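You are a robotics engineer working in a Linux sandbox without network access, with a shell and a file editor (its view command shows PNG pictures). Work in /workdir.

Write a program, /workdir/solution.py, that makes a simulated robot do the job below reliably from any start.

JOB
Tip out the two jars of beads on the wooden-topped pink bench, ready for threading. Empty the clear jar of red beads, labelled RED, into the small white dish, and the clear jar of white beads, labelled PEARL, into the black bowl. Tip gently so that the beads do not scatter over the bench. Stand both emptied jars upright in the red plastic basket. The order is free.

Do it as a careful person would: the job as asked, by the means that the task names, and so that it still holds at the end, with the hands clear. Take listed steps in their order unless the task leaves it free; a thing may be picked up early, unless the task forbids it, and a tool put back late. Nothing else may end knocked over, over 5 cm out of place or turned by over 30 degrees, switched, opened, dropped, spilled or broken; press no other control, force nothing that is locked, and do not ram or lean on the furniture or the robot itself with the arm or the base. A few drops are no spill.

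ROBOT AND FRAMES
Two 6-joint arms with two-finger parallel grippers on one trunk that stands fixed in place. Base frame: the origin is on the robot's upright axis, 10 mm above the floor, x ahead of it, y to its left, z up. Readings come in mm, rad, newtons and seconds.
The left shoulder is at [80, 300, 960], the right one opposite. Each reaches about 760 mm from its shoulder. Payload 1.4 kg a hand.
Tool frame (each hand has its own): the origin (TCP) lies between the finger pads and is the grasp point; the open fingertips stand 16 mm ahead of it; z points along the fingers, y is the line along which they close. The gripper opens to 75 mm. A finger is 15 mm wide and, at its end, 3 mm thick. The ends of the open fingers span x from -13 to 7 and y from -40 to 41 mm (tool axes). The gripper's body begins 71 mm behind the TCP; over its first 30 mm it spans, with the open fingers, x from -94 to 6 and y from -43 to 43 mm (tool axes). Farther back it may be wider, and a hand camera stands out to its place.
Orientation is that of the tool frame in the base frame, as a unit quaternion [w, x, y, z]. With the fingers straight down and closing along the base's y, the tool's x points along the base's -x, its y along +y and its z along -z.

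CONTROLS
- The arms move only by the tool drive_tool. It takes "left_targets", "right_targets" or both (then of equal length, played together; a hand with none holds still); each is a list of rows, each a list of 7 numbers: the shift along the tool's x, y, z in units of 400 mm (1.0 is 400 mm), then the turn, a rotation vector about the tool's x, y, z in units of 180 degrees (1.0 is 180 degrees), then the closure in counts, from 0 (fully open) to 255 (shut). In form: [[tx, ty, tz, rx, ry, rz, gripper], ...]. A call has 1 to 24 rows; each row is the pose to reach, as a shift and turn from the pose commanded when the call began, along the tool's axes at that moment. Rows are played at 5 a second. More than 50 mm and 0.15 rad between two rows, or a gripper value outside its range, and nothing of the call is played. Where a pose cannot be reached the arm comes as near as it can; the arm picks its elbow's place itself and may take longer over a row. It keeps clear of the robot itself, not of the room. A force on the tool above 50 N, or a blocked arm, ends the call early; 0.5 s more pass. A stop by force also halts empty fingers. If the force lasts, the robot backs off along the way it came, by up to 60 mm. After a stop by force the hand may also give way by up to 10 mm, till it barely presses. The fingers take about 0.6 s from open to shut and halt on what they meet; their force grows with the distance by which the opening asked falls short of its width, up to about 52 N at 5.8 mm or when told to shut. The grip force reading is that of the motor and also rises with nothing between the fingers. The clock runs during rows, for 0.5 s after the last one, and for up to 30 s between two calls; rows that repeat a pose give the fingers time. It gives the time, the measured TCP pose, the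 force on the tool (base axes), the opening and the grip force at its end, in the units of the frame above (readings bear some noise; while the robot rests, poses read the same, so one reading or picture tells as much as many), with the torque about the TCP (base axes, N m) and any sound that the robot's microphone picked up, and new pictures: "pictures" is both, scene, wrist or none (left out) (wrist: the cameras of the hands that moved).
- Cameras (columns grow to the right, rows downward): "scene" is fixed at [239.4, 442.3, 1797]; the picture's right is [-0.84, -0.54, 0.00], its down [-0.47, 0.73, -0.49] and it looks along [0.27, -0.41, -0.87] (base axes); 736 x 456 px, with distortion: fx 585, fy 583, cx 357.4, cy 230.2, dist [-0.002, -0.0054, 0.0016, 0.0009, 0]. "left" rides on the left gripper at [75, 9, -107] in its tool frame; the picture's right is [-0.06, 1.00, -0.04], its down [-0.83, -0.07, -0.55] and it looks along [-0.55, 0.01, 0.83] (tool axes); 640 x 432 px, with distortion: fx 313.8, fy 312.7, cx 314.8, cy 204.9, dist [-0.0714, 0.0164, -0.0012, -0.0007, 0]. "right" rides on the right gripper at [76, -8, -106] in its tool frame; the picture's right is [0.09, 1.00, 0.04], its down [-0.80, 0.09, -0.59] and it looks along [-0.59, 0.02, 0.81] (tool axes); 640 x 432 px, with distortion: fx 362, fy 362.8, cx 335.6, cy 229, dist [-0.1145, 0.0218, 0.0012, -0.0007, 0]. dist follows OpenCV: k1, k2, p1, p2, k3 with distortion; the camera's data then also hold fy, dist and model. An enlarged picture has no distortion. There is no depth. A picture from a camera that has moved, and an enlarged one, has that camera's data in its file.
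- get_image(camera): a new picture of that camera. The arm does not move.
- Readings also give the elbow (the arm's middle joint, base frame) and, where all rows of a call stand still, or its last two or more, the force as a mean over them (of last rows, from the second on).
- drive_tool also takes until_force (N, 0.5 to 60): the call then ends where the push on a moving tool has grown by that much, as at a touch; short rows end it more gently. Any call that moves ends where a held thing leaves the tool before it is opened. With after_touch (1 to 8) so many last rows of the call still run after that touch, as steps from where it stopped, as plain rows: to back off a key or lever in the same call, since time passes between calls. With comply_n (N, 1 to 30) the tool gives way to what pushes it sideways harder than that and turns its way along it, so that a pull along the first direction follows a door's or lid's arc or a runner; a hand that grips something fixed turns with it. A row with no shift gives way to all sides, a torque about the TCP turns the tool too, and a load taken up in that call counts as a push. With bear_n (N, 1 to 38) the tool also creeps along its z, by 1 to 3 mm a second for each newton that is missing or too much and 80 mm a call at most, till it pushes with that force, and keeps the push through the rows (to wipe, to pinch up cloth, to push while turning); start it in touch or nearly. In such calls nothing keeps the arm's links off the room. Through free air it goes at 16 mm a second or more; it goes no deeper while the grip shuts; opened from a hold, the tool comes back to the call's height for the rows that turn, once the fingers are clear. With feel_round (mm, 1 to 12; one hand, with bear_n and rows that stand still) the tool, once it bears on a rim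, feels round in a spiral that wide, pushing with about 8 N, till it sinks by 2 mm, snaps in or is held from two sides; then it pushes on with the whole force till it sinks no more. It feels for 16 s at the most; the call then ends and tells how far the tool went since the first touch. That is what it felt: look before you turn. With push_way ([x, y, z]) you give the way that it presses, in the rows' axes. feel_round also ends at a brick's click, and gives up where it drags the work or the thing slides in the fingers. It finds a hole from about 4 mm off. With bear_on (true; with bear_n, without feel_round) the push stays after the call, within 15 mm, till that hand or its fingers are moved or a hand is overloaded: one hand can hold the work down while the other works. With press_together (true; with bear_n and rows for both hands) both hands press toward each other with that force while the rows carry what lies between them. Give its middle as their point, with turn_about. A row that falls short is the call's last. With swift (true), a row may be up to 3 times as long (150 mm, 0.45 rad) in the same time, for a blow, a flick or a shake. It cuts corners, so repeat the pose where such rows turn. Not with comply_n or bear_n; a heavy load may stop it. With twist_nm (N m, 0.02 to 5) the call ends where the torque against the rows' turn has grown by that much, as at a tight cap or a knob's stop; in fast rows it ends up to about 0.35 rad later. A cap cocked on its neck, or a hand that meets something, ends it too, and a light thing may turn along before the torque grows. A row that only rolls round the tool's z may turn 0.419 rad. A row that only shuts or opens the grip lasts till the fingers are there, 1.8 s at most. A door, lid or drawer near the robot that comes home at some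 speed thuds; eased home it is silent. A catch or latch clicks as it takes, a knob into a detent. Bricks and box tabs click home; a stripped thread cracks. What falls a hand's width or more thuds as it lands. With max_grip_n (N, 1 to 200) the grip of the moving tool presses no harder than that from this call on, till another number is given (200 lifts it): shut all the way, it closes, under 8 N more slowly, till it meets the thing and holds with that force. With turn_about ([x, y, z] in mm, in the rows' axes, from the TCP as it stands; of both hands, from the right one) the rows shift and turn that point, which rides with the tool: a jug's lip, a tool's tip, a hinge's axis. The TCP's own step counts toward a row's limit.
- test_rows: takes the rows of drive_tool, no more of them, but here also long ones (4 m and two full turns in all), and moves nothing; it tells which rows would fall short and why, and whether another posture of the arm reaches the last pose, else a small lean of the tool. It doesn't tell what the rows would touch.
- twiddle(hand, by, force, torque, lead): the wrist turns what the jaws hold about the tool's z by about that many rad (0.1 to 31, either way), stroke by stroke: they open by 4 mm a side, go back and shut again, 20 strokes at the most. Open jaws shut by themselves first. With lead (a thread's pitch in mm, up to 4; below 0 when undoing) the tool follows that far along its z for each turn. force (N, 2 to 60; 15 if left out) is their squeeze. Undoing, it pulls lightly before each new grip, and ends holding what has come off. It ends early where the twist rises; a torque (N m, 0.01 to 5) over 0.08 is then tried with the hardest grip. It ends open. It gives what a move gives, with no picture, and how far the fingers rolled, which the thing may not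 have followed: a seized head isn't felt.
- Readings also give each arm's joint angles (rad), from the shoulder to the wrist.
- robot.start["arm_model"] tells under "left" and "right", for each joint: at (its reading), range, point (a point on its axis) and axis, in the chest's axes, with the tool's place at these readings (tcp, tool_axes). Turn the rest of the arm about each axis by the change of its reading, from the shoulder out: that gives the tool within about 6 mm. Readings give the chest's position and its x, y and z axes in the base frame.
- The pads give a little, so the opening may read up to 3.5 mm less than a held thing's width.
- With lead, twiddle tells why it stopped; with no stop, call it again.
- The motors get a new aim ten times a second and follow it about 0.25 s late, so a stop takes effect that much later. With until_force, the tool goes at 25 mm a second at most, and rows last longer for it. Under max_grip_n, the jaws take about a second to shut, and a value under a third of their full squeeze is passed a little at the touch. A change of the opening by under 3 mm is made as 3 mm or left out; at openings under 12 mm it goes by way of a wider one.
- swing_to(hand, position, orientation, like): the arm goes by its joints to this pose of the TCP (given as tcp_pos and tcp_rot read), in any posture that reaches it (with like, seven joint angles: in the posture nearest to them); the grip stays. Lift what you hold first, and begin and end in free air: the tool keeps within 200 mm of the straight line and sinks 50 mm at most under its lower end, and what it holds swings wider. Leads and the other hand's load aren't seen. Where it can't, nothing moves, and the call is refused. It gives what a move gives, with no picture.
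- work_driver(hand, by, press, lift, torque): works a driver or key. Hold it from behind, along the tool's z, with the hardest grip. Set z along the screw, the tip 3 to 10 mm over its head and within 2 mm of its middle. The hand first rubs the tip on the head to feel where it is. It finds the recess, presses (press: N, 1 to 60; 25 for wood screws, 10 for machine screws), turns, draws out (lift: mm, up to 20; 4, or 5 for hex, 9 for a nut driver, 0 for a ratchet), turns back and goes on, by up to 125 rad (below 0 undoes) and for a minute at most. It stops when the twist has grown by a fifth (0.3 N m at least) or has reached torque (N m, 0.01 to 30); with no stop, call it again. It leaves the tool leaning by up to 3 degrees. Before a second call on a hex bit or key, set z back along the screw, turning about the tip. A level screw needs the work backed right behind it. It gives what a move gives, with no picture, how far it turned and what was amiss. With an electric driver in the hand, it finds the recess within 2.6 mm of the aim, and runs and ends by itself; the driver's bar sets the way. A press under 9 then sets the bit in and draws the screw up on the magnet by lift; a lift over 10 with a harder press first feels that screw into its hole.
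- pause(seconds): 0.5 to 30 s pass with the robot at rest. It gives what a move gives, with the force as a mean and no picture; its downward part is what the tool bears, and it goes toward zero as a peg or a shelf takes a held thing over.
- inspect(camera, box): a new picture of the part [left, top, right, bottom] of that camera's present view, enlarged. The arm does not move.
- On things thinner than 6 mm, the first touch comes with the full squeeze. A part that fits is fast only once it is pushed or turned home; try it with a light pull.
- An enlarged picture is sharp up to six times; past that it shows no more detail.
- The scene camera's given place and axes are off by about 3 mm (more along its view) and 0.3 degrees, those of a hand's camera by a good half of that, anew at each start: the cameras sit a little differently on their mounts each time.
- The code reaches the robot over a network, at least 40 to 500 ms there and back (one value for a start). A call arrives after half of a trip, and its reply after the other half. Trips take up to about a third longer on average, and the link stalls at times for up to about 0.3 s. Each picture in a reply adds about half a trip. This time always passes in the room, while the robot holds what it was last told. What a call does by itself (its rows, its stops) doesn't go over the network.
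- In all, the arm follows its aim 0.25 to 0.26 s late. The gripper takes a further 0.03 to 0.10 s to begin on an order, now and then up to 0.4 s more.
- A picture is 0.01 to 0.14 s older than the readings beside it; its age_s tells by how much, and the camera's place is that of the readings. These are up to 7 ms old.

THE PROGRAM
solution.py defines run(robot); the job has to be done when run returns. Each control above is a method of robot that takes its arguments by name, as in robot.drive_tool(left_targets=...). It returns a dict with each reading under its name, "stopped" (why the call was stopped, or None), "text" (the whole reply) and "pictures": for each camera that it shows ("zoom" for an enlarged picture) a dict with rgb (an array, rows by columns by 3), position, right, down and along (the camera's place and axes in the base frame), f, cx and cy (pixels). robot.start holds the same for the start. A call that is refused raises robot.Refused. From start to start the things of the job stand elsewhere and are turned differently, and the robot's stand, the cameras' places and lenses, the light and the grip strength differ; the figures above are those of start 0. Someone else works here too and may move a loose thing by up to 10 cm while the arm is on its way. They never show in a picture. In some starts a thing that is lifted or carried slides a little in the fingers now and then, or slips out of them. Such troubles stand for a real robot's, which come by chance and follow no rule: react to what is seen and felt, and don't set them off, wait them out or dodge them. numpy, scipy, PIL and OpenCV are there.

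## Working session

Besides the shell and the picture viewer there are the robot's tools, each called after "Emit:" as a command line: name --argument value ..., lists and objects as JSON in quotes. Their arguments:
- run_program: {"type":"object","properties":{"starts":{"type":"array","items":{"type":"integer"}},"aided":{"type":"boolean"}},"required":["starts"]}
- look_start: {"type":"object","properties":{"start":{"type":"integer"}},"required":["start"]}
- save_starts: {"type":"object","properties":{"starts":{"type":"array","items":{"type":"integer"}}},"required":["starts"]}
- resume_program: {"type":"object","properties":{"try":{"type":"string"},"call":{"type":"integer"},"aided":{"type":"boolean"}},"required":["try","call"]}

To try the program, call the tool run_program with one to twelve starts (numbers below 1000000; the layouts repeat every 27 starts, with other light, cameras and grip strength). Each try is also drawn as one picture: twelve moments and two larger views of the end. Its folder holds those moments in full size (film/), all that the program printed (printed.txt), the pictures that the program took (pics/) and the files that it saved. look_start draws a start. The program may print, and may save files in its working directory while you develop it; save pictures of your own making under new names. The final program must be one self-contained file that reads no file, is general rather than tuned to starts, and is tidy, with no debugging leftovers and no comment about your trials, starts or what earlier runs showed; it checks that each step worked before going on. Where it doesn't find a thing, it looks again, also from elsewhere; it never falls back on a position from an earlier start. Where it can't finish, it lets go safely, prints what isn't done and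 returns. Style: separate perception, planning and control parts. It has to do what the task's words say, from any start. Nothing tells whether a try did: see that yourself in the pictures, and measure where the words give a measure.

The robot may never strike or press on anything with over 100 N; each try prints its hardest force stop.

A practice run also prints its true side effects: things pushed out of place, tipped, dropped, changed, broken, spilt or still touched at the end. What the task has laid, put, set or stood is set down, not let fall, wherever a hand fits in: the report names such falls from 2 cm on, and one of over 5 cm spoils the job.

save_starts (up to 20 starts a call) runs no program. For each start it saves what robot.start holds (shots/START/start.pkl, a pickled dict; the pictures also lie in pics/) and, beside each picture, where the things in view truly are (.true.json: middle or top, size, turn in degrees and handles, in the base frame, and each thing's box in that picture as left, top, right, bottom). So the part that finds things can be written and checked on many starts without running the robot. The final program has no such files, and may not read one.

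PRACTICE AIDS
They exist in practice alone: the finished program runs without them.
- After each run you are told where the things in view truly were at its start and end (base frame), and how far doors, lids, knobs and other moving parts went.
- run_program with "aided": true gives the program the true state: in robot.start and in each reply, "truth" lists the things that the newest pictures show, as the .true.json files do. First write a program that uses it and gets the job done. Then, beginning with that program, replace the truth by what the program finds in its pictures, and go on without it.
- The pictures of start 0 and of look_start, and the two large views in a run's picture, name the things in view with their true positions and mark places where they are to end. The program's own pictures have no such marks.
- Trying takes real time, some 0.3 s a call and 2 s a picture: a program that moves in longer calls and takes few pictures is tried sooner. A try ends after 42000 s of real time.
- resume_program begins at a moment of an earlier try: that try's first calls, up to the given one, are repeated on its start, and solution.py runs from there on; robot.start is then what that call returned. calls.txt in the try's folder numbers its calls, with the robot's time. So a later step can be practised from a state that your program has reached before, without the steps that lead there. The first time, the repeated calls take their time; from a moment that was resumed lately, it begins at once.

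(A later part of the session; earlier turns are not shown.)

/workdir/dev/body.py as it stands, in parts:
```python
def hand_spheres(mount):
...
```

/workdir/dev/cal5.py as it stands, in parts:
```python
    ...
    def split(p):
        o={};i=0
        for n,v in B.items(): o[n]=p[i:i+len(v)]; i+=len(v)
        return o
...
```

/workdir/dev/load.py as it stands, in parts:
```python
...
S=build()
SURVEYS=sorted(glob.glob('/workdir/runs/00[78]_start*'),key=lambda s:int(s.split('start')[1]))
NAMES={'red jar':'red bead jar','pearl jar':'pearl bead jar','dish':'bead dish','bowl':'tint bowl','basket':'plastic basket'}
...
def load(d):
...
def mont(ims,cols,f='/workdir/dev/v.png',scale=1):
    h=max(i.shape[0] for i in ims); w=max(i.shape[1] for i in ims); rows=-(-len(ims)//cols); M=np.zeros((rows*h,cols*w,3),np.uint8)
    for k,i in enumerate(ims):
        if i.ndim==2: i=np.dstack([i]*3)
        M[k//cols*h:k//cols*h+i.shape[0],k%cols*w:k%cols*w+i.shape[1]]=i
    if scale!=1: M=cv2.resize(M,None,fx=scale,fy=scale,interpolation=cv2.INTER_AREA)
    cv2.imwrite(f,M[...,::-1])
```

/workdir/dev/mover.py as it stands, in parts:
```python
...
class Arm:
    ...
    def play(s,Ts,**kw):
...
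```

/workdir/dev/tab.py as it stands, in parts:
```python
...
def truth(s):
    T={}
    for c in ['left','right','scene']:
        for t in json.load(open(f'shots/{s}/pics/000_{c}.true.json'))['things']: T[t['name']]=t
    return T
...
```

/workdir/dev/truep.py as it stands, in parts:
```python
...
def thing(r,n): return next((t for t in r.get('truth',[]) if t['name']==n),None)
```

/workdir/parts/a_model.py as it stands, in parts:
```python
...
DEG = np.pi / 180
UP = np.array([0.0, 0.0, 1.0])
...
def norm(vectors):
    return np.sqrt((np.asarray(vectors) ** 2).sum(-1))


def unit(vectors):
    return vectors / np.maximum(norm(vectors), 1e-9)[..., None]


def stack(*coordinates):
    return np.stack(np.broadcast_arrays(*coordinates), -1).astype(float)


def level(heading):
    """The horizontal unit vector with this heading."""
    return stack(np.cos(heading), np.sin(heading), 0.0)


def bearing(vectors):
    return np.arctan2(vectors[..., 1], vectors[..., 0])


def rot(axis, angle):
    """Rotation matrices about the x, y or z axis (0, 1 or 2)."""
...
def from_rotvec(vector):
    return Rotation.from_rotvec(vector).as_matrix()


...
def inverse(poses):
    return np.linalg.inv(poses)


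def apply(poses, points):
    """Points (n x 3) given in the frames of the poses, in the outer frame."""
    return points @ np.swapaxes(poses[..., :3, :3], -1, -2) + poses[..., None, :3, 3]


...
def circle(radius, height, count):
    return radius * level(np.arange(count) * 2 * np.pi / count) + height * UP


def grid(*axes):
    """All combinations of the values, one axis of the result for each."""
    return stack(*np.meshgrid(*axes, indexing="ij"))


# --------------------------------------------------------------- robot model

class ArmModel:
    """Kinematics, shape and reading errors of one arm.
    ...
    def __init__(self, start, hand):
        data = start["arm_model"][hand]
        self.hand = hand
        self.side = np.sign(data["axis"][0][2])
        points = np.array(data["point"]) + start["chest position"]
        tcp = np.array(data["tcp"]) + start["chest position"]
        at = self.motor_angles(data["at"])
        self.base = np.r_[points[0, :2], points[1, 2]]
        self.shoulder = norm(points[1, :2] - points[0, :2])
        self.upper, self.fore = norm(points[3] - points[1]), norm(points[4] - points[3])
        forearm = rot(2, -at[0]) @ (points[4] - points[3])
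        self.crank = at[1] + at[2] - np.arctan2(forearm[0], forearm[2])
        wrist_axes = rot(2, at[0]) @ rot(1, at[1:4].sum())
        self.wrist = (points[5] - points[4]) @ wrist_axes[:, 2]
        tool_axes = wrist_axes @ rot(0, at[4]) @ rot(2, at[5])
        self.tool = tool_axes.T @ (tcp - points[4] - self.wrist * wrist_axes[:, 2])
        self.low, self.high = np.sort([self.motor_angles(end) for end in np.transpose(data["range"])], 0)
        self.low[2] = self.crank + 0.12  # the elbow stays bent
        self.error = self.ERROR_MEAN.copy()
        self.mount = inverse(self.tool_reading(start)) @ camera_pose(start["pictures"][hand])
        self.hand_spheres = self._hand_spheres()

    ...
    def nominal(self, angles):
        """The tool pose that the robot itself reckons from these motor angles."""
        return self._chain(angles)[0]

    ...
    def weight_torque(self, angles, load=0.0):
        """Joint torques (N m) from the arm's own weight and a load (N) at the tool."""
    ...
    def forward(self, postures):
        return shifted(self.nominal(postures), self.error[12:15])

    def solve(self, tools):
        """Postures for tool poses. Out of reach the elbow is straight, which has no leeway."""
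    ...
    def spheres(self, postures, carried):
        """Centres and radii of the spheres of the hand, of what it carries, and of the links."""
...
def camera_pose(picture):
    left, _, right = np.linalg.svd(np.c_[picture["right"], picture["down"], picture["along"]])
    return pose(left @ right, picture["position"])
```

View /workdir/dev/v.png

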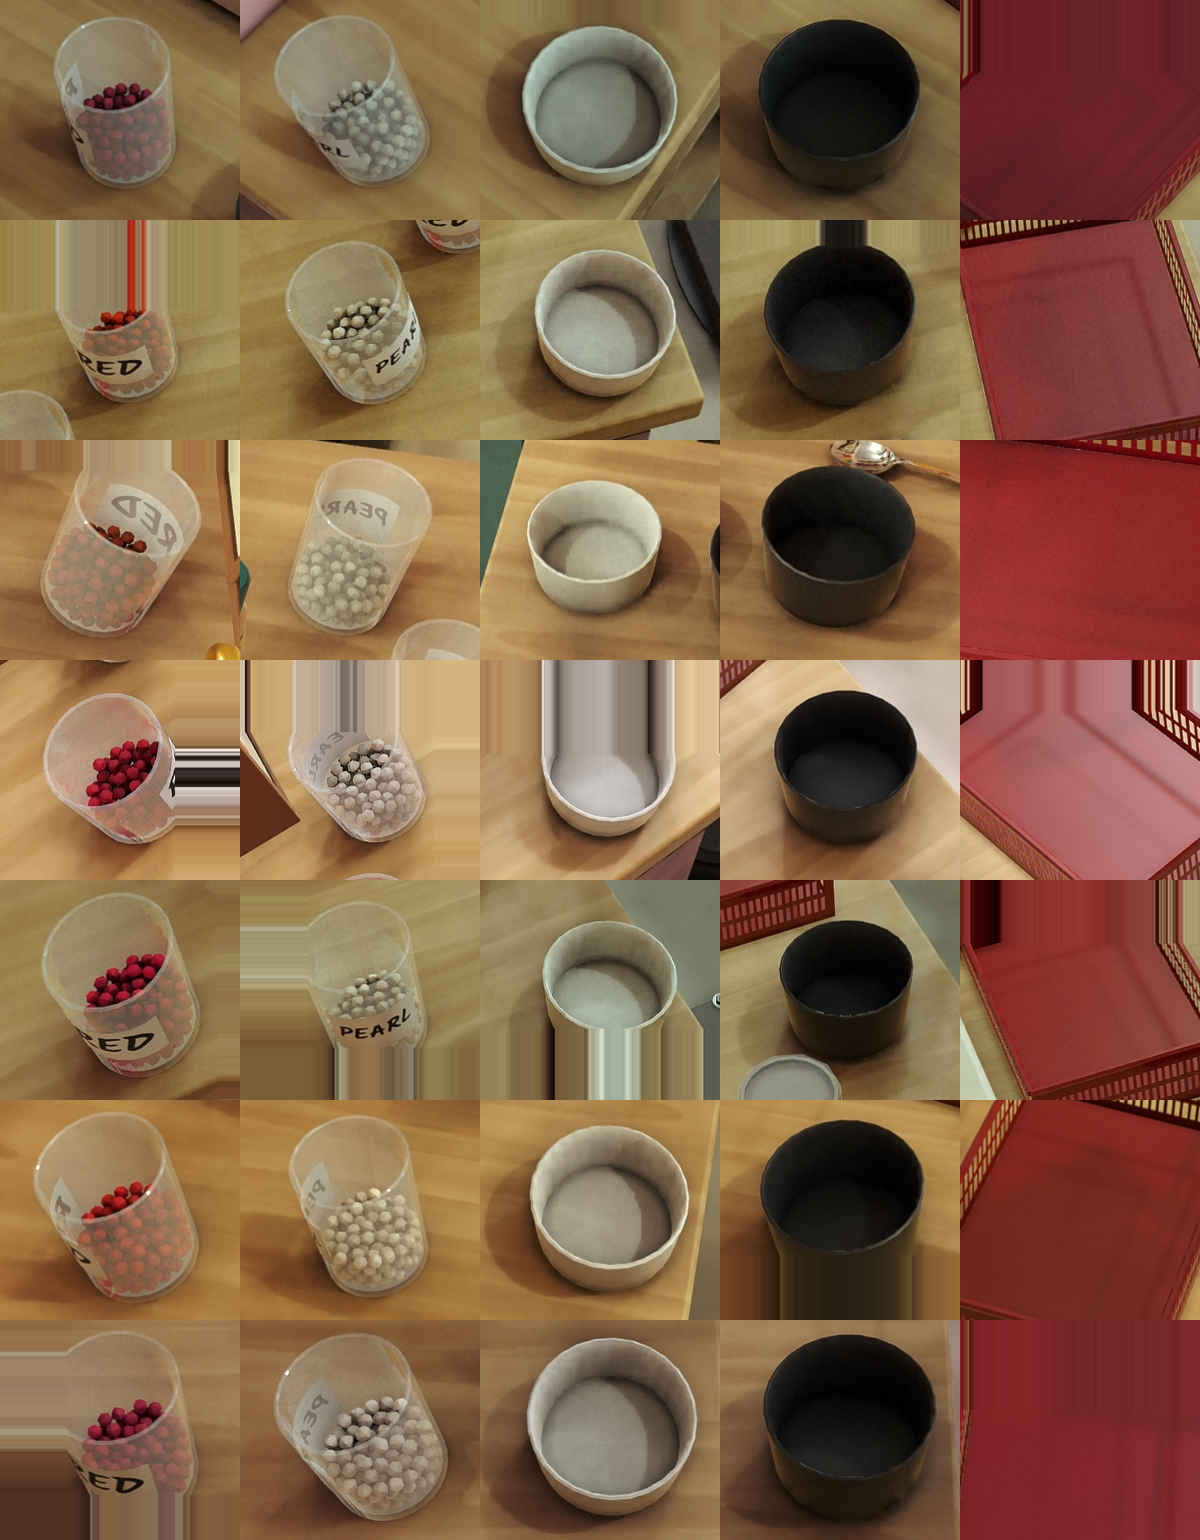

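```bash
cd /workdir && python3 - <<'E'
s=open('parts/a_model.py').read()
s=s.replace('''# --------------------------------------------------------------- robot model

class ArmModel:''','''class Estimate:
    """Numbers that are fitted to the pictures, with the mean and the spread expected of them."""

    def __init__(self, mean, spread):
        self.mean, self.spread = np.array(mean, float), np.array(spread, float)
        self.value = self.mean.copy()


# --------------------------------------------------------------- robot model

class ArmModel:''')
s=s.replace("        self.error = self.ERROR_MEAN.copy()\n","        self.calibration = Estimate(self.ERROR_MEAN, self.ERROR_SPREAD)\n        self.error = self.calibration.value\n")
open('parts/a_model.py','w').write(s)
E
git init -q 2>/dev/null; mv parts/b_perception.py parts/b1_views.py; cat > parts/b1_views.py <<'E'


# -------------------------------------------------------- perception: pictures

def sample(image, pixels):
    """Bilinear samples of an image at pixels (... x 2); zero outside of it."""
    flat = pixels.reshape(-1, 2).astype(np.float32)
    padded = np.r_[flat, np.zeros((1024 - len(flat) % 1024, 2), np.float32)].reshape(-1, 1024, 2)
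    values = cv2.remap(image, padded, None, cv2.INTER_LINEAR)
    return values.reshape((-1,) + image.shape[2:])[:len(flat)].reshape(pixels.shape[:-1] + image.shape[2:])


def blur(image, width):
    return cv2.GaussianBlur(np.float32(image), (0, 0), width)


def ramp(values, zero, one):
    return np.clip((values - zero) / (one - zero), 0, 1)


class View:
    """A picture and its camera, whose pose depends on some estimates."""

    def __init__(self, picture, estimates):
        self.rgb, self.estimates = picture["rgb"], estimates
        self.pose = self.locate()
        self.focus = np.array([picture["f"], picture.get("fy", picture["f"])])
        self.centre = np.array([picture["cx"], picture["cy"]])
        self.distortion = np.array(picture.get("dist", np.zeros(5)), float)
        red, green, blue = cv2.split(np.log(blur(self.rgb, 0.8) + 10))
        self.tint = cv2.merge([red - green, blue - green, green])  # redness, blueness, lightness
        self.clear = np.zeros(self.rgb.shape[:2], np.float32)      # 1 where the robot hides nothing
        self.clear[3:-3, 3:-3] = 1

    def locate(self):
        raise NotImplementedError

    @property
    def eye(self):
        return self.pose[:3, 3]

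    def project(self, points):
        return self.project_local((points - self.eye) @ self.pose[:3, :3])

    def project_local(self, points):
        depth = np.maximum(points[..., 2], 1e-3)
        x, y = np.clip(points[..., 0] / depth, -9, 9), np.clip(points[..., 1] / depth, -9, 9)
        k1, k2, p1, p2, k3 = self.distortion
        r2 = np.minimum(x * x + y * y, 2.5)
        gain = 1 + r2 * (k1 + r2 * (k2 + r2 * k3))
        return self.centre + self.focus * stack(x * gain + 2 * p1 * x * y + p2 * (r2 + 2 * x * x),
                                                y * gain + 2 * p2 * x * y + p1 * (r2 + 2 * y * y))

    def rays(self, pixels):
        """Directions of the pixels in the camera's axes."""
        rays = np.tile(UP, pixels.shape[:-1] + (1,))
        for _ in range(10):
            rays[..., :2] += (pixels - self.project_local(rays)) / self.focus
        return unit(rays)

    def hide(self, centres, radii):
        """Mark the pixels that these spheres cover."""
        for centre, radius in zip(centres, radii):
            ray = centre - self.eye
            if ray @ self.pose[:3, 2] > radius:
                across = unit(np.cross(ray, self.pose[:3, 1]))
                axes = np.c_[across, np.cross(unit(ray), across), unit(ray)]
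                outline = self.project(apply(pose(axes, centre), circle(radius, 0, 12)))
                cv2.fillPoly(self.clear, [np.int32(outline)], 0)


class SceneView(View):
    """A picture from the fixed camera, whose given pose is off by a small turn and shift."""

    def __init__(self, picture, error):
        self.given, self.error = camera_pose(picture), error
        super().__init__(picture, [error])

    def locate(self):
        return pose(from_rotvec(self.error.value[:3]) @ self.given[:3, :3], self.given[:3, 3] + self.error.value[3:])


class HandView(View):
    """A picture from a hand's camera, whose pose follows from the arm's model and the play in its joints."""

    def __init__(self, picture, model, angles, link_angles, load):
        picture['state'] = (model.hand, angles, link_angles, load, model.error.copy())  #dbg
        self.model, self.angles = model, link_angles
        self.torque = model.weight_torque(angles, load)
        self.mount = inverse(model.nominal(angles)) @ camera_pose(picture)
        self.play = Estimate(np.zeros(6), np.array([0.12, 0.06, 0.06, 0.08, 0.1, 0.1]) * DEG)
        super().__init__(picture, [model.calibration, self.play])
        self.hide(apply(self.tool, model.hand_spheres[:, :3]), 1.25 * model.hand_spheres[:, 3] + 2)

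    @property
    def tool(self):
        error = self.model.error
        return self.model.forward(self.angles + error[:6] + error[6:12] * self.torque + self.play.value)

    def locate(self):
        return self.tool @ self.mount @ self.model.mount_error
E
cat > parts/b2_things.py <<'E'


# ---------------------------------------------------------- perception: things

class Thing:
    """A thing of the job. It stands on a level, and its frame is at the middle of its foot."""

    def __init__(self, name, base, place, size, size_spread):
        self.name, self.base = name, base
        self.place = Estimate(place, [30, 30, 0.2])  # x, y, heading
        self.size = Estimate(size, size_spread)

    @property
    def estimates(self):
        return [self.base, self.place, self.size]

    @property
    def foot(self):
        return np.r_[self.place.value[:2], self.base.value]

    @property
    def pose(self):
        return pose(rot(2, self.place.value[2]), self.foot)

    @property
    def height(self):
        return self.size.value[2]


class Round(Thing):
    """An open cylinder. Its size is its radius, the height of the bevel at its foot, and its height."""

    @property
    def radius(self):
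        return self.size.value[0]

    def outline(self, eye):
        """Points of the edges that show from `eye`, and the edges' directions, in the thing's frame."""
        radius, bevel, height = self.size.value
        front, half = bearing(eye), np.arccos(min(radius / norm(eye[:2]), 1))
        around = np.arange(32) * np.pi / 16
        near = front + half * np.linspace(-0.9, 0.9, 12)
        sides = np.repeat([front - half, front + half], 10)
        heights = np.r_[np.full(32, height), np.full(12, bevel), np.tile(np.linspace(bevel + 4, height - 4, 10), 2)]
        points = radius * level(np.r_[around, near, sides]) + heights[:, None] * UP
        return points, np.r_[level(np.r_[around, near] + np.pi / 2), np.tile(UP, (20, 1))]
E
cat > parts/b3_fit.py <<'E'


# --------------------------------------------------------- perception: fitting

class Fit:
    """Robust least squares over some estimates, from what the pictures show."""

    def __init__(self, estimates):
        self.estimates = list(dict.fromkeys(estimates))
        ends = np.cumsum([len(estimate.value) for estimate in self.estimates])
        self.columns = {e: np.arange(end - len(e.value), end) for e, end in zip(self.estimates, ends)}
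        self.count = ends[-1]
        self.view_slopes = {}

    def slope(self, function, estimates):
        """The change of the function's value with each fitted number, in units of its spread."""
        here = function()
        slope = np.zeros(here.shape + (self.count,))
        for estimate in estimates:
            for k, column in enumerate(self.columns.get(estimate, ())):
                estimate.value[k] += 1e-3 * estimate.spread[k]
                slope[..., column] = 1e3 * (function() - here)
                estimate.value[k] -= 1e-3 * estimate.spread[k]
        return slope

    def through_view(self, view, rays, by_ray, by_eye):
        """Slopes of misfits, given their change with the view's rays and with its eye."""
        by_pose = np.concatenate([by_ray[:, :, None] * rays[:, None], by_eye[:, :, None]], 2)
        return by_pose.reshape(-1, 12) @ self.view_slopes[view]

    def run(self, evidence, tolerances):
        """One step for each tolerance (px), beyond which a misfit counts less and less."""
        views = {view for item in evidence for view in item.views}
        for tolerance in tolerances:
            self.view_slopes = {view: self.slope(view.locate, view.estimates)[:3].reshape(12, -1) for view in views}
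            matrix = np.eye(self.count)
            pull = np.concatenate([(e.mean - e.value) / np.maximum(e.spread, 1e-9) for e in self.estimates])
            for item in evidence:
                misfits, slopes, weights = item.misfits(self, tolerance)
                weights = weights / (tolerance ** 2 + misfits ** 2) / (1 + (misfits / 4 / tolerance) ** 2)
                matrix += slopes.T * weights @ slopes
                pull -= slopes.T * weights @ misfits
            step = np.linalg.solve(matrix, pull)
            for estimate, columns in self.columns.items():
                estimate.value += estimate.spread * step[columns]
            for view in views:
                view.pose = view.locate()


class Pairing:
    """Spots that two views both show: their rays have to meet."""

    def __init__(self, views, rays):
        self.views, self.rays = views, rays

    @classmethod
    def among(cls, views):
        sift, spots, pairings = cv2.SIFT_create(1500, contrastThreshold=0.015, enable_precise_upscale=True), {}, []
        for view in views:
            points, traits = sift.detectAndCompute(cv2.cvtColor(view.rgb, cv2.COLOR_RGB2GRAY), np.uint8(view.clear))
            if len(points) > 10:
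                spots[view] = view.rays(cv2.KeyPoint_convert(points)), np.sqrt(traits / traits.sum(1, keepdims=True))
        for first, second in combinations(spots, 2):
            unlike = 1.0001 - spots[first][1] @ spots[second][1].T
            match = unlike.argmin(1)
            best, next_best = np.partition(unlike, 1, axis=1)[:, :2].T
            sure = (best < 0.56 * next_best) & (unlike.argmin(0)[match] == np.arange(len(match)))
            if sure.any():
                pairings.append(cls((first, second), (spots[first][0][sure], spots[second][0][match[sure]])))
        return pairings

    def misfits(self, fit, tolerance):
        first, second = self.views
        a, b = (rays @ view.pose[:3, :3].T for view, rays in zip(self.views, self.rays))
        span = norm(second.eye - first.eye)
        line = (second.eye - first.eye) / span
        by_a, by_b, normals = np.cross(b, line), np.cross(line, a), np.cross(a, b)
        skew = normals @ line
        by_line = (normals - skew[:, None] * line) / span
        slopes = (fit.through_view(first, self.rays[0], by_a, -by_line)
                  + fit.through_view(second, self.rays[1], by_b, by_line))
        scale = min(first.focus[0], second.focus[0]) / np.hypot(norm(by_a), norm(by_b))
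        return skew * scale, slopes * scale[:, None], min(1, (40 / len(a)) ** 0.5)


class Sighting:
    """A thing in a view: its outline has to lie on edges of the picture."""

    CONTRAST = np.array([1.5, 1.5, 1.0])  # weights of redness, blueness and lightness

    def __init__(self, view, thing):
        self.view, self.views, self.thing = view, [view], thing

    def _outline(self):
        frame = self.thing.pose
        points, directions = self.thing.outline((self.view.eye - frame[:3, 3]) @ frame[:3, :3])
        return np.array([apply(frame, points), directions @ frame[:3, :3].T])

    def _edges(self, reach):
        """For each point of the outline the likeliest edge within the reach (px), its offset and its clarity."""
        view = self.view
        points, directions = self._outline()
        pixels = view.project(points)
        along = unit(view.project(points + directions) - pixels)
        across = along[:, ::-1] * [1, -1]
        offsets = np.arange(-reach - 1, reach + 1.1, 0.25)
        strips = pixels[:, None] + across[:, None] * offsets[:, None]
        profiles = np.mean([sample(view.tint, strips + shift * along[:, None]) for shift in (-1.5, 0, 1.5)], 0)
        strengths = norm((profiles[:, 8:] - profiles[:, :-8]) * self.CONTRAST)
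        strengths = ndimage.gaussian_filter1d(strengths, 1.5, axis=1)
        strengths, offsets = strengths[:, 1:-1] * (np.diff(np.sign(np.diff(strengths))) < 0), offsets[5:-5]
        best = (np.sqrt(strengths) * np.exp(-(offsets / reach) ** 2)).argmax(1)
        clarity = ramp(strengths[np.arange(len(best)), best], 0.03, 0.12)
        shown = sample(view.clear, pixels) > 0.99
        return pixels + across * offsets[best, None], offsets[best], clarity * shown, shown

    def misfits(self, fit, tolerance):
        view = self.view
        points, directions = self._outline()
        pixels, _, clarity, _ = self._edges(1.5 + 2.5 * tolerance)
        rays = view.rays(pixels)
        normals = view.focus[0] * unit(np.cross(points - view.eye, directions))
        by_eye = normals / norm(points - view.eye)[:, None]
        slopes = fit.through_view(view, rays, normals, by_eye)
        slopes -= fit.slope(lambda: (self._outline()[0] * by_eye).sum(1), self.thing.estimates)
        return (rays @ view.pose[:3, :3].T * normals).sum(1), slopes, 0.3 * clarity
E
cat > dev/t11.py <<'E'
from load import *
from types import SimpleNamespace as NS
def views(D):
    D.err=S.Estimate(np.zeros(6),[.3*S.DEG]*3+[3,3,5]); D.sv=S.SceneView(D.scene[0],D.err)
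    for m in D.models.values():
        c,r=m.spheres(S.REST,S.NOTHING); D.sv.hide(c,r+15)
    D.hv=[S.HandView(p,D.models[p['state'][0]],*p['state'][1:4]) for p in D.hand]
    for v in D.hv:
        for m in D.models.values():
            if m is not v.model: c,r=m.spheres(S.REST,S.NOTHING); v.hide(c,r+15)
    D.views=[D.sv]+D.hv
if __name__=='__main__':
  for d in SURVEYS:
    D=load(d); views(D); t=time.time(); P=S.Pairing.among(D.views); t1=time.time()
    E=[e for v in D.views for e in v.estimates]; F=S.Fit(E); F.run(P,[30,20,12,8,5,3,2,1.5,1,.7,.5,.5]); t2=time.time()
    cnt={}
    for p in P:
        k=''.join(getattr(getattr(v,'model',None),'hand','s')[0] for v in p.views); r=p.misfits(F,1)[0]; c=cnt.setdefault(k,[0,0]); c[0]+=int((abs(r)<1).sum()); c[1]+=len(r)
    print(D.name,'%.1f %.1f'%(t1-t,t2-t1),cnt)
    e0={h:m.error.copy() for h,m in D.models.items()}
    T=D.truth; z=T['tint bowl']['foot_top_z'][0]; base=S.Estimate([z],[20])
    th=[S.Round(n,base,T[NAMES[n]]['centre'][:2]+[0],s,sp) for n,s,sp in (('bowl',[49.5,6,55],[2,4,1]),('dish',[44.5,5,40],[2,4,1]),('red jar',[35,1,100],[1,1,1]),('pearl jar',[35,1,100],[1,1,1]))]
    S.Fit(E+[e for t in th[:2] for e in t.estimates[:2]]).run(P+[S.Sighting(v,t) for v in D.views for t in th[:2]],[6,5,4,3,2,1.5,1])
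    S.Fit(E+[e for t in th for e in t.estimates]).run(P+[S.Sighting(v,t) for v in D.views for t in th],[2,1.5,1,.7,.5,.5,.5])
    print('   %.1f'%(time.time()-t2),'dz %.1f'%(base.value[0]-z),[((t.place.value-t.place.mean)[:2].round(1).tolist(),t.size.value.round(1).tolist()) for t in th])
    for h,m in D.models.items(): print('   ',h[0],m.error[:6]/S.DEG,m.error[7:11]/S.DEG,m.error[12:15].round(1),m.error[18:].round(1),'chg',(m.error-e0[h])[12:15].round(1))
    pickle.dump(([e.value for e in E],base.value,[(t.name,t.place.value,t.size.value) for t in th]),open('/workdir/dev/c_%s.pkl'%D.name,'wb'))
E
cd dev && time python3 t11.py
```

```text
007_start0 1.7 0.5 {'sl': [147, 250], 'sr': [18, 91], 'll': [320, 569], 'lr': [274, 765], 'rr': [469, 841]}
   2.0 dz -2.5 [([-7.6, -0.1], [47.0, 4.0, 55.8]), ([-7.0, 0.3], [43.8, 5.8, 42.2]), ([-7.2, -0.9], [34.4, 2.1, 99.7]), ([-6.7, -1.3], [33.7, -0.3, 97.6])]
    l [-0.34  0.21 -0.44  3.38 -0.99 -3.71] [0.05 0.04 0.38 1.44] [ 6.6  1.9 -0.8] [-1.2  1.3 -1.4] chg [1.3 1.1 0.8]
    r [ 0.54  0.48 -0.82 -0.98  1.96 -0.29] [0.12 0.04 0.4  0.33] [-14.7   0.5   4.9] [ 0.9 -1.6  0. ] chg [ 1.1 -0.3 -0.6]
007_start5 1.6 0.4 {'sl': [0, 59], 'sr': [9, 60], 'll': [246, 596], 'lr': [92, 406], 'rr': [128, 351]}
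   2.1 dz -0.8 [([1.9, -0.8], [47.8, 2.9, 54.0]), ([2.5, -0.8], [44.0, 2.5, 40.4]), ([1.7, -2.6], [34.6, 2.2, 99.7]), ([1.4, -2.1], [34.6, 1.5, 99.5])]
    l [-0.52 -0.67 -0.64 -1.59 -2.15 -2.54] [0.08 0.15 0.44 1.34] [-4.9  2.7  6.8] [-0.2 -1.8 -1.5] chg [3.6 6.8 2. ]
    r [ 0.34 -0.05 -0.72 -2.33  2.17 -1.9 ] [0.11 0.06 0.13 1.27] [-7.9  6.4 -0.5] [ 1.3 -0.9 -0.2] chg [-5.2 -0.1 -0.9]
008_start55 2.1 0.6 {'sl': [4, 89], 'sr': [8, 87], 'll': [413, 852], 'lr': [500, 1391], 'rr': [475, 1167]}
   2.2 dz -6.5 [([3.4, 3.6], [47.4, 3.8, 55.2]), ([2.6, 4.4], [44.2, 5.8, 42.1]), ([3.8, 1.2], [34.4, 0.1, 98.6]), ([3.2, 1.5], [34.5, 1.7, 99.3])]
    l [-0.02 -0.24  0.52 -4.92 -0.07  0.57] [0.1  0.04 0.27 1.3 ] [-15.1   2.1   2.9] [-1.4 -1.1 -1.3] chg [-8.7  0.8  0.1]
    r [-0.41  0.1  -0.03 -3.4  -0.53  0.97] [0.06 0.06 0.38 1.1 ] [-11.2   1.5   1. ] [0.2 1.3 2. ] chg [-10.    0.2  -0.2]
008_start56 2.1 0.6 {'sl': [9, 65], 'sr': [3, 62], 'll': [400, 895], 'lr': [336, 965], 'rr': [434, 855]}
   2.4 dz -8.7 [([5.8, -2.2], [47.2, 4.0, 55.2]), ([4.2, -1.3], [45.2, 8.5, 41.7]), ([5.7, -3.5], [34.1, 0.3, 98.8]), ([5.7, -3.9], [34.3, 1.0, 99.9])]
    l [-0.13  0.81  0.3  -4.34  0.56  2.09] [ 0.04 -0.02  0.31  0.6 ] [-15.5   2.2   6.4] [ 1.1 -2.2  0.1] chg [-4.9  1.8  1. ]
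    r [-0.26  0.68 -1.05 -0.9  -0.25 -0.4 ] [0.05 0.08 0.3  1.16] [-5.  -4.6  1.1] [ 0.4 -1.1  0.5] chg [-5.7  0.4 -3.7]
008_start57 2.2 0.5 {'sl': [31, 114], 'sr': [1, 62], 'll': [403, 835], 'lr': [370, 1055], 'rr': [294, 734]}
   2.3 dz 2.3 [([-1.2, 0.7], [47.7, 5.6, 56.9]), ([0.3, 0.3], [44.0, 5.5, 42.0]), ([-1.1, -0.7], [34.0, 0.3, 98.8]), ([-0.3, -1.1], [34.4, 0.7, 98.4])]
    l [-0.1   0.3  -0.1   0.57  0.23 -0.22] [0.08 0.02 0.32 0.65] [1.1 1.4 7.4] [-0.5 -0.6  1.1] chg [ 0.5 -0.   4.1]
    r [ 0.07  0.   -0.54 -0.91  0.66 -1.86] [0.09 0.06 0.27 1.47] [-6.   2.2  6.1] [ 0.1 -0.5 -0.8] chg [-0.6 -0.4  2.9]
008_start58 2.1 0.6 {'sl': [36, 100], 'sr': [3, 77], 'll': [579, 1039], 'lr': [613, 1645], 'rr': [617, 1111]}
   2.3 dz 2.0 [([-0.3, -2.5], [47.9, 5.1, 54.8]), ([-1.1, -1.6], [44.3, 5.6, 42.0]), ([-0.3, -2.5], [34.5, 2.8, 100.5]), ([0.2, -1.7], [34.0, -0.7, 97.6])]
    l [-0.02  0.22 -0.2   0.37 -0.71  3.56] [0.07 0.03 0.33 0.13] [-2.  -6.1  5.9] [-0.6 -0.9  2.3] chg [-3.6 -5.4  2.5]
    r [-0.37 -0.06 -0.67 -1.19 -1.69 -1.37] [0.07 0.05 0.33 1.01] [-5.  -5.7  2.6] [ 0.9 -0.1 -2.3] chg [-3.6 -5.1  2.5]
008_start64 2.0 0.5 {'sl': [25, 87], 'sr': [1, 52], 'll': [357, 765], 'lr': [358, 942], 'rr': [450, 903]}
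   2.4 dz -4.2 [([-1.9, -0.7], [47.2, 4.5, 56.2]), ([-1.0, -0.1], [44.0, 5.7, 42.5]), ([-1.7, -2.6], [34.1, 0.1, 97.8]), ([-1.1, -1.8], [34.2, 1.1, 99.3])]
    l [-0.29  0.59 -0.56  0.56 -0.03 -2.31] [0.07 0.03 0.29 0.6 ] [1.5 1.7 1.8] [ 0.6  0.  -1.1] chg [-3.2 -2.3 -3.8]
    r [-0.41 -0.07 -0.6  -1.21 -0.44 -0.66] [0.09 0.06 0.27 0.94] [-8.4  1.1  0.5] [ 1.2  0.1 -0.5] chg [-3.8  1.2 -0.1]
008_start66 1.9 0.6 {'sl': [15, 118], 'sr': [40, 150], 'll': [561, 965], 'lr': [417, 1162], 'rr': [756, 1389]}
   2.1 dz -2.3 [([-3.1, 1.1], [47.5, 3.8, 55.1]), ([-4.3, 2.1], [44.5, 6.8, 42.4]), ([-2.7, 0.5], [34.6, 1.4, 99.7]), ([-2.1, 0.8], [33.6, -0.0, 98.5])]
    l [ 0.03  0.15 -0.05  0.12  0.31 -0.18] [0.11 0.05 0.41 0.6 ] [-3.8  3.8  2.8] [0.8 1.1 0.4] chg [-0.6  0.6  1.5]
    r [ 0.12  0.46 -0.69 -2.72  0.48  0.9 ] [0.09 0.03 0.36 0.69] [-20.6   0.2   5.6] [-0.5  0.8  0.7] chg [-1.6 -0.3 -0.5]
008_start68 1.8 0.5 {'sl': [30, 94], 'sr': [4, 62], 'll': [396, 724], 'lr': [301, 877], 'rr': [346, 707]}
   2.1 dz 2.5 [([-2.2, -1.6], [47.3, 5.3, 56.0]), ([-1.0, -0.3], [45.3, 6.8, 40.6]), ([-0.5, -2.8], [34.6, 1.7, 99.8]), ([0.8, -3.3], [34.4, 0.4, 98.5])]
    l [ 0.29 -0.11 -0.81  2.08  1.23 -0.82] [0.06 0.03 0.31 1.36] [ 5.7  2.8 -0. ] [ 1.9 -1.9  1.2] chg [5.3 1.2 3.2]
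    r [ 0.42 -0.05 -0.42  0.58  2.03  2.9 ] [0.09 0.06 0.28 0.69] [-2.7 -1.8  6.3] [ 0.2 -0.5  0.2] chg [3.  3.3 2.8]
008_start69 0.8 0.3 {'sl': [41, 158], 'll': [572, 1254]}
   1.3 dz -4.1 [([8.7, 0.7], [48.2, 5.1, 54.3]), ([6.8, 2.4], [44.5, 8.5, 42.2]), ([10.4, 3.3], [34.4, 0.9, 98.7]), ([6.4, 1.4], [35.3, 1.8, 98.8])]
    l [ 0.08  0.53 -0.43  1.31  0.24  3.09] [0.07 0.05 0.24 0.65] [12.2 -2.8 -4.1] [-1.1  0.1 -1.1] chg [ 8.5  0.5 -3.2]
    r [0. 0. 0. 0. 0. 0.] [0.04 0.05 0.37 1.2 ] [0. 0. 0.] [0. 0. 0.] chg [0. 0. 0.]
008_start74 1.6 0.5 {'sl': [10, 68], 'sr': [5, 57], 'll': [415, 933], 'lr': [479, 1197], 'rr': [413, 911]}
   2.0 dz -5.8 [([0.6, -4.9], [47.1, 3.5, 54.7]), ([0.8, -4.2], [43.9, 5.1, 42.1]), ([0.6, -5.5], [34.1, 0.9, 98.7]), ([1.1, -4.5], [33.9, 1.6, 99.0])]
    l [-0.22  0.36 -1.08  2.29 -0.3   1.98] [0.07 0.05 0.33 1.02] [ 6.4 -4.9 -5.6] [-1.  -1.2 -2.4] chg [-1.9 -1.2 -4.7]
    r [-0.24 -0.2  -0.27 -2.35 -0.44 -1.4 ] [0.08 0.06 0.29 1.36] [-11.4  -6.    0.8] [ 1.2 -1.9 -2.2] chg [-5.  -0.1 -3.6]
008_start75 1.7 0.5 {'sl': [62, 151], 'sr': [7, 79], 'll': [350, 693], 'lr': [267, 828], 'rr': [295, 657]}
   2.1 dz 1.7 [([-8.3, 2.5], [47.3, 5.1, 56.3]), ([-9.1, 2.5], [44.3, 6.2, 41.9]), ([-8.6, 2.5], [34.3, 2.3, 99.1]), ([-8.5, 1.6], [33.9, 0.4, 97.1])]
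    l [ 0.12  0.28 -0.57  0.88  0.18  2.61] [0.09 0.09 0.32 0.53] [-5.   0.2  5.7] [ 0.1 -1.7 -2.1] chg [ 1.5 -0.1 -1.4]
    r [ 0.29  0.42 -0.87  1.74  0.16  7.19] [0.08 0.07 0.14 0.89] [-5.6 -5.3  5.6] [-0.3  0.3  1.5] chg [ 1.2 -2.  -1.6]
008_start76 1.1 0.3 {'sl': [37, 143], 'll': [1151, 2340]}
   1.4 dz -4.1 [([-11.2, -1.8], [47.2, 3.8, 54.2]), ([-10.1, 0.9], [44.2, 5.7, 41.4]), ([-8.0, -2.6], [34.4, 0.5, 98.2]), ([-8.6, -1.0], [34.5, 2.3, 100.5])]
    l [ 0.29  0.17 -0.12  2.19  1.81 -1.87] [0.1  0.03 0.36 1.08] [-1.4  2.9 -0.8] [-1.2  1.5  1.7] chg [-3.  1.  1.]
    r [0. 0. 0. 0. 0. 0.] [0.04 0.05 0.37 1.2 ] [0. 0. 0.] [0. 0. 0.] chg [0. 0. 0.]
008_start78 1.6 0.5 {'sl': [12, 57], 'sr': [11, 57], 'll': [758, 1440], 'lr': [736, 1578], 'rr': [490, 880]}
   2.1 dz -1.5 [([-7.5, 2.2], [47.1, 4.8, 55.8]), ([-6.8, 3.1], [45.1, 8.7, 42.0]), ([-8.3, -0.4], [34.3, 0.4, 98.6]), ([-8.5, -0.3], [34.2, 1.0, 99.0])]
    l [ 0.13  0.48 -1.06  1.31  1.37 -1.82] [0.07 0.06 0.25 0.58] [-3.8  9.4  2.6] [ 0.1 -0.  -2.5] chg [0.4 0.9 3. ]
    r [-0.09  0.5  -0.31  5.1   0.99  0.34] [0.08 0.03 0.32 1.05] [9.5 4.8 0.2] [0.3 1.2 1.1] chg [0.6 2.5 2.6]
real	1m3.705s
user	1m52.267s
sys	0m3.124s
```

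```bash
cd /workdir && cat > dev/t12.py <<'E'
from t11 import *
def cal(d):
    D=load(d); views(D); E=[e for v in D.views for e in v.estimates]; vals,z,th=pickle.load(open('/workdir/dev/c_%s.pkl'%D.name,'rb'))
    for e,v in zip(E,vals): e.value[:]=v
    for v in D.views: v.pose=v.locate()
    D.z=z[0]; D.th={n:np.r_[p[:2],z] for n,p,s in th}; D.off=D.th['bowl']-np.r_[D.truth['tint bowl']['centre'][:2],D.truth['tint bowl']['foot_top_z'][0]]
    D.th['basket']=np.r_[D.truth['plastic basket']['centre'][:2]+D.off[:2],z]; D.mid=np.mean(list(D.th.values()),0)
    return D
if __name__=='__main__':
  A={}
  for d in SURVEYS:
    D=cal(d)
    for v in D.views:
        g=D.mid+S.grid(np.arange(-200,200,8),np.arange(-200,200,8),[0]).reshape(-1,3); px=v.project(g); t=S.sample(v.tint,px)[S.sample(v.clear,px)>.99]
        t=t[(t[:,1]<-.15)&(t[:,0]<.55)&(t[:,0]<-1.2*t[:,1])]
        if len(t)<100: continue
        w=np.median(t,0); A.setdefault('wood',[]).append(np.r_[w,np.percentile(abs(t-w),80,axis=0)])
        for n,p in D.th.items():
            px=v.project(p+np.r_[S.circle(20,25,8),S.circle(10,15,4)]); ok=S.sample(v.clear,px)>.99
            if ok.all(): m=np.median(S.sample(v.tint,px),0); A.setdefault(n,[]).append(np.r_[m,m-w])
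  im=np.full((700,1400,3),255,np.uint8)
  for (n,a),c in zip(A.items(),[(200,160,0),(0,0,0),(0,160,255),(255,0,255),(0,180,0),(255,0,0)]):
    a=np.array(a); print(n,len(a),c); print(np.percentile(a,[3,20,50,80,97],axis=0))
    for r in a:
        cv2.circle(im,(int(100+r[0]*350),int(200-r[1]*450)),2,c,-1)
        if n!='wood': cv2.circle(im,(int(900+r[3]*350),int(500-r[4]*450)),2,c,-1)
  for x,y in ((100,200),(900,500)): cv2.drawMarker(im,(x,y),(120,120,120),0,300)
  mont([im],1,scale=.8)
E
cd dev && time python3 t12.py
```

```text
wood 221 (200, 160, 0)
[[ 0.07 -0.62  4.7   0.04  0.06  0.14]
 [ 0.15 -0.53  4.8   0.05  0.07  0.18]
 [ 0.2  -0.48  4.94  0.07  0.1   0.22]
 [ 0.27 -0.42  5.14  0.08  0.14  0.28]
 [ 0.3  -0.34  5.27  0.13  0.3   0.43]]
bowl 195 (0, 0, 0)
[[-0.02 -0.29  3.01 -0.23  0.16 -1.81]
 [ 0.03 -0.15  3.33 -0.18  0.3  -1.63]
 [ 0.08 -0.1   3.51 -0.13  0.38 -1.41]
 [ 0.14 -0.05  3.79 -0.06  0.44 -1.24]
 [ 0.21 -0.01  4.03  0.02  0.54 -1.11]]
dish 159 (0, 160, 255)
[[-0.09 -0.19  4.7  -0.27  0.26 -0.16]
 [-0.02 -0.15  4.96 -0.21  0.31  0.05]
 [ 0.02 -0.09  5.09 -0.18  0.38  0.14]
 [ 0.05 -0.06  5.24 -0.16  0.43  0.24]
 [ 0.11 -0.04  5.41 -0.12  0.47  0.35]]
red jar 204 (255, 0, 255)
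[[-0.03 -0.3   4.23 -0.18  0.14 -0.79]
 [ 0.09 -0.14  4.78 -0.09  0.32 -0.1 ]
 [ 0.18 -0.09  4.93 -0.02  0.4   0.01]
 [ 0.25 -0.05  5.18  0.02  0.45  0.08]
 [ 0.67  0.01  5.31  0.49  0.51  0.26]]
pearl jar 199 (0, 180, 0)
[[-0.09 -0.21  4.72 -0.25  0.18 -0.26]
 [ 0.   -0.14  5.04 -0.22  0.32  0.11]
 [ 0.03 -0.09  5.12 -0.18  0.39  0.22]
 [ 0.07 -0.06  5.31 -0.14  0.44  0.31]
 [ 0.16 -0.01  5.43 -0.02  0.52  0.41]]
basket 125 (255, 0, 0)
[[ 0.66 -0.45  3.46  0.5   0.08 -1.44]
 [ 0.97 -0.25  3.71  0.79  0.23 -1.16]
 [ 1.1  -0.12  3.89  0.91  0.35 -1.02]
 [ 1.24  0.03  4.2   1.01  0.47 -0.91]
 [ 1.42  0.19  4.45  1.24  0.62 -0.6 ]]
real	0m4.034s
user	0m3.990s
sys	0m0.232s
```

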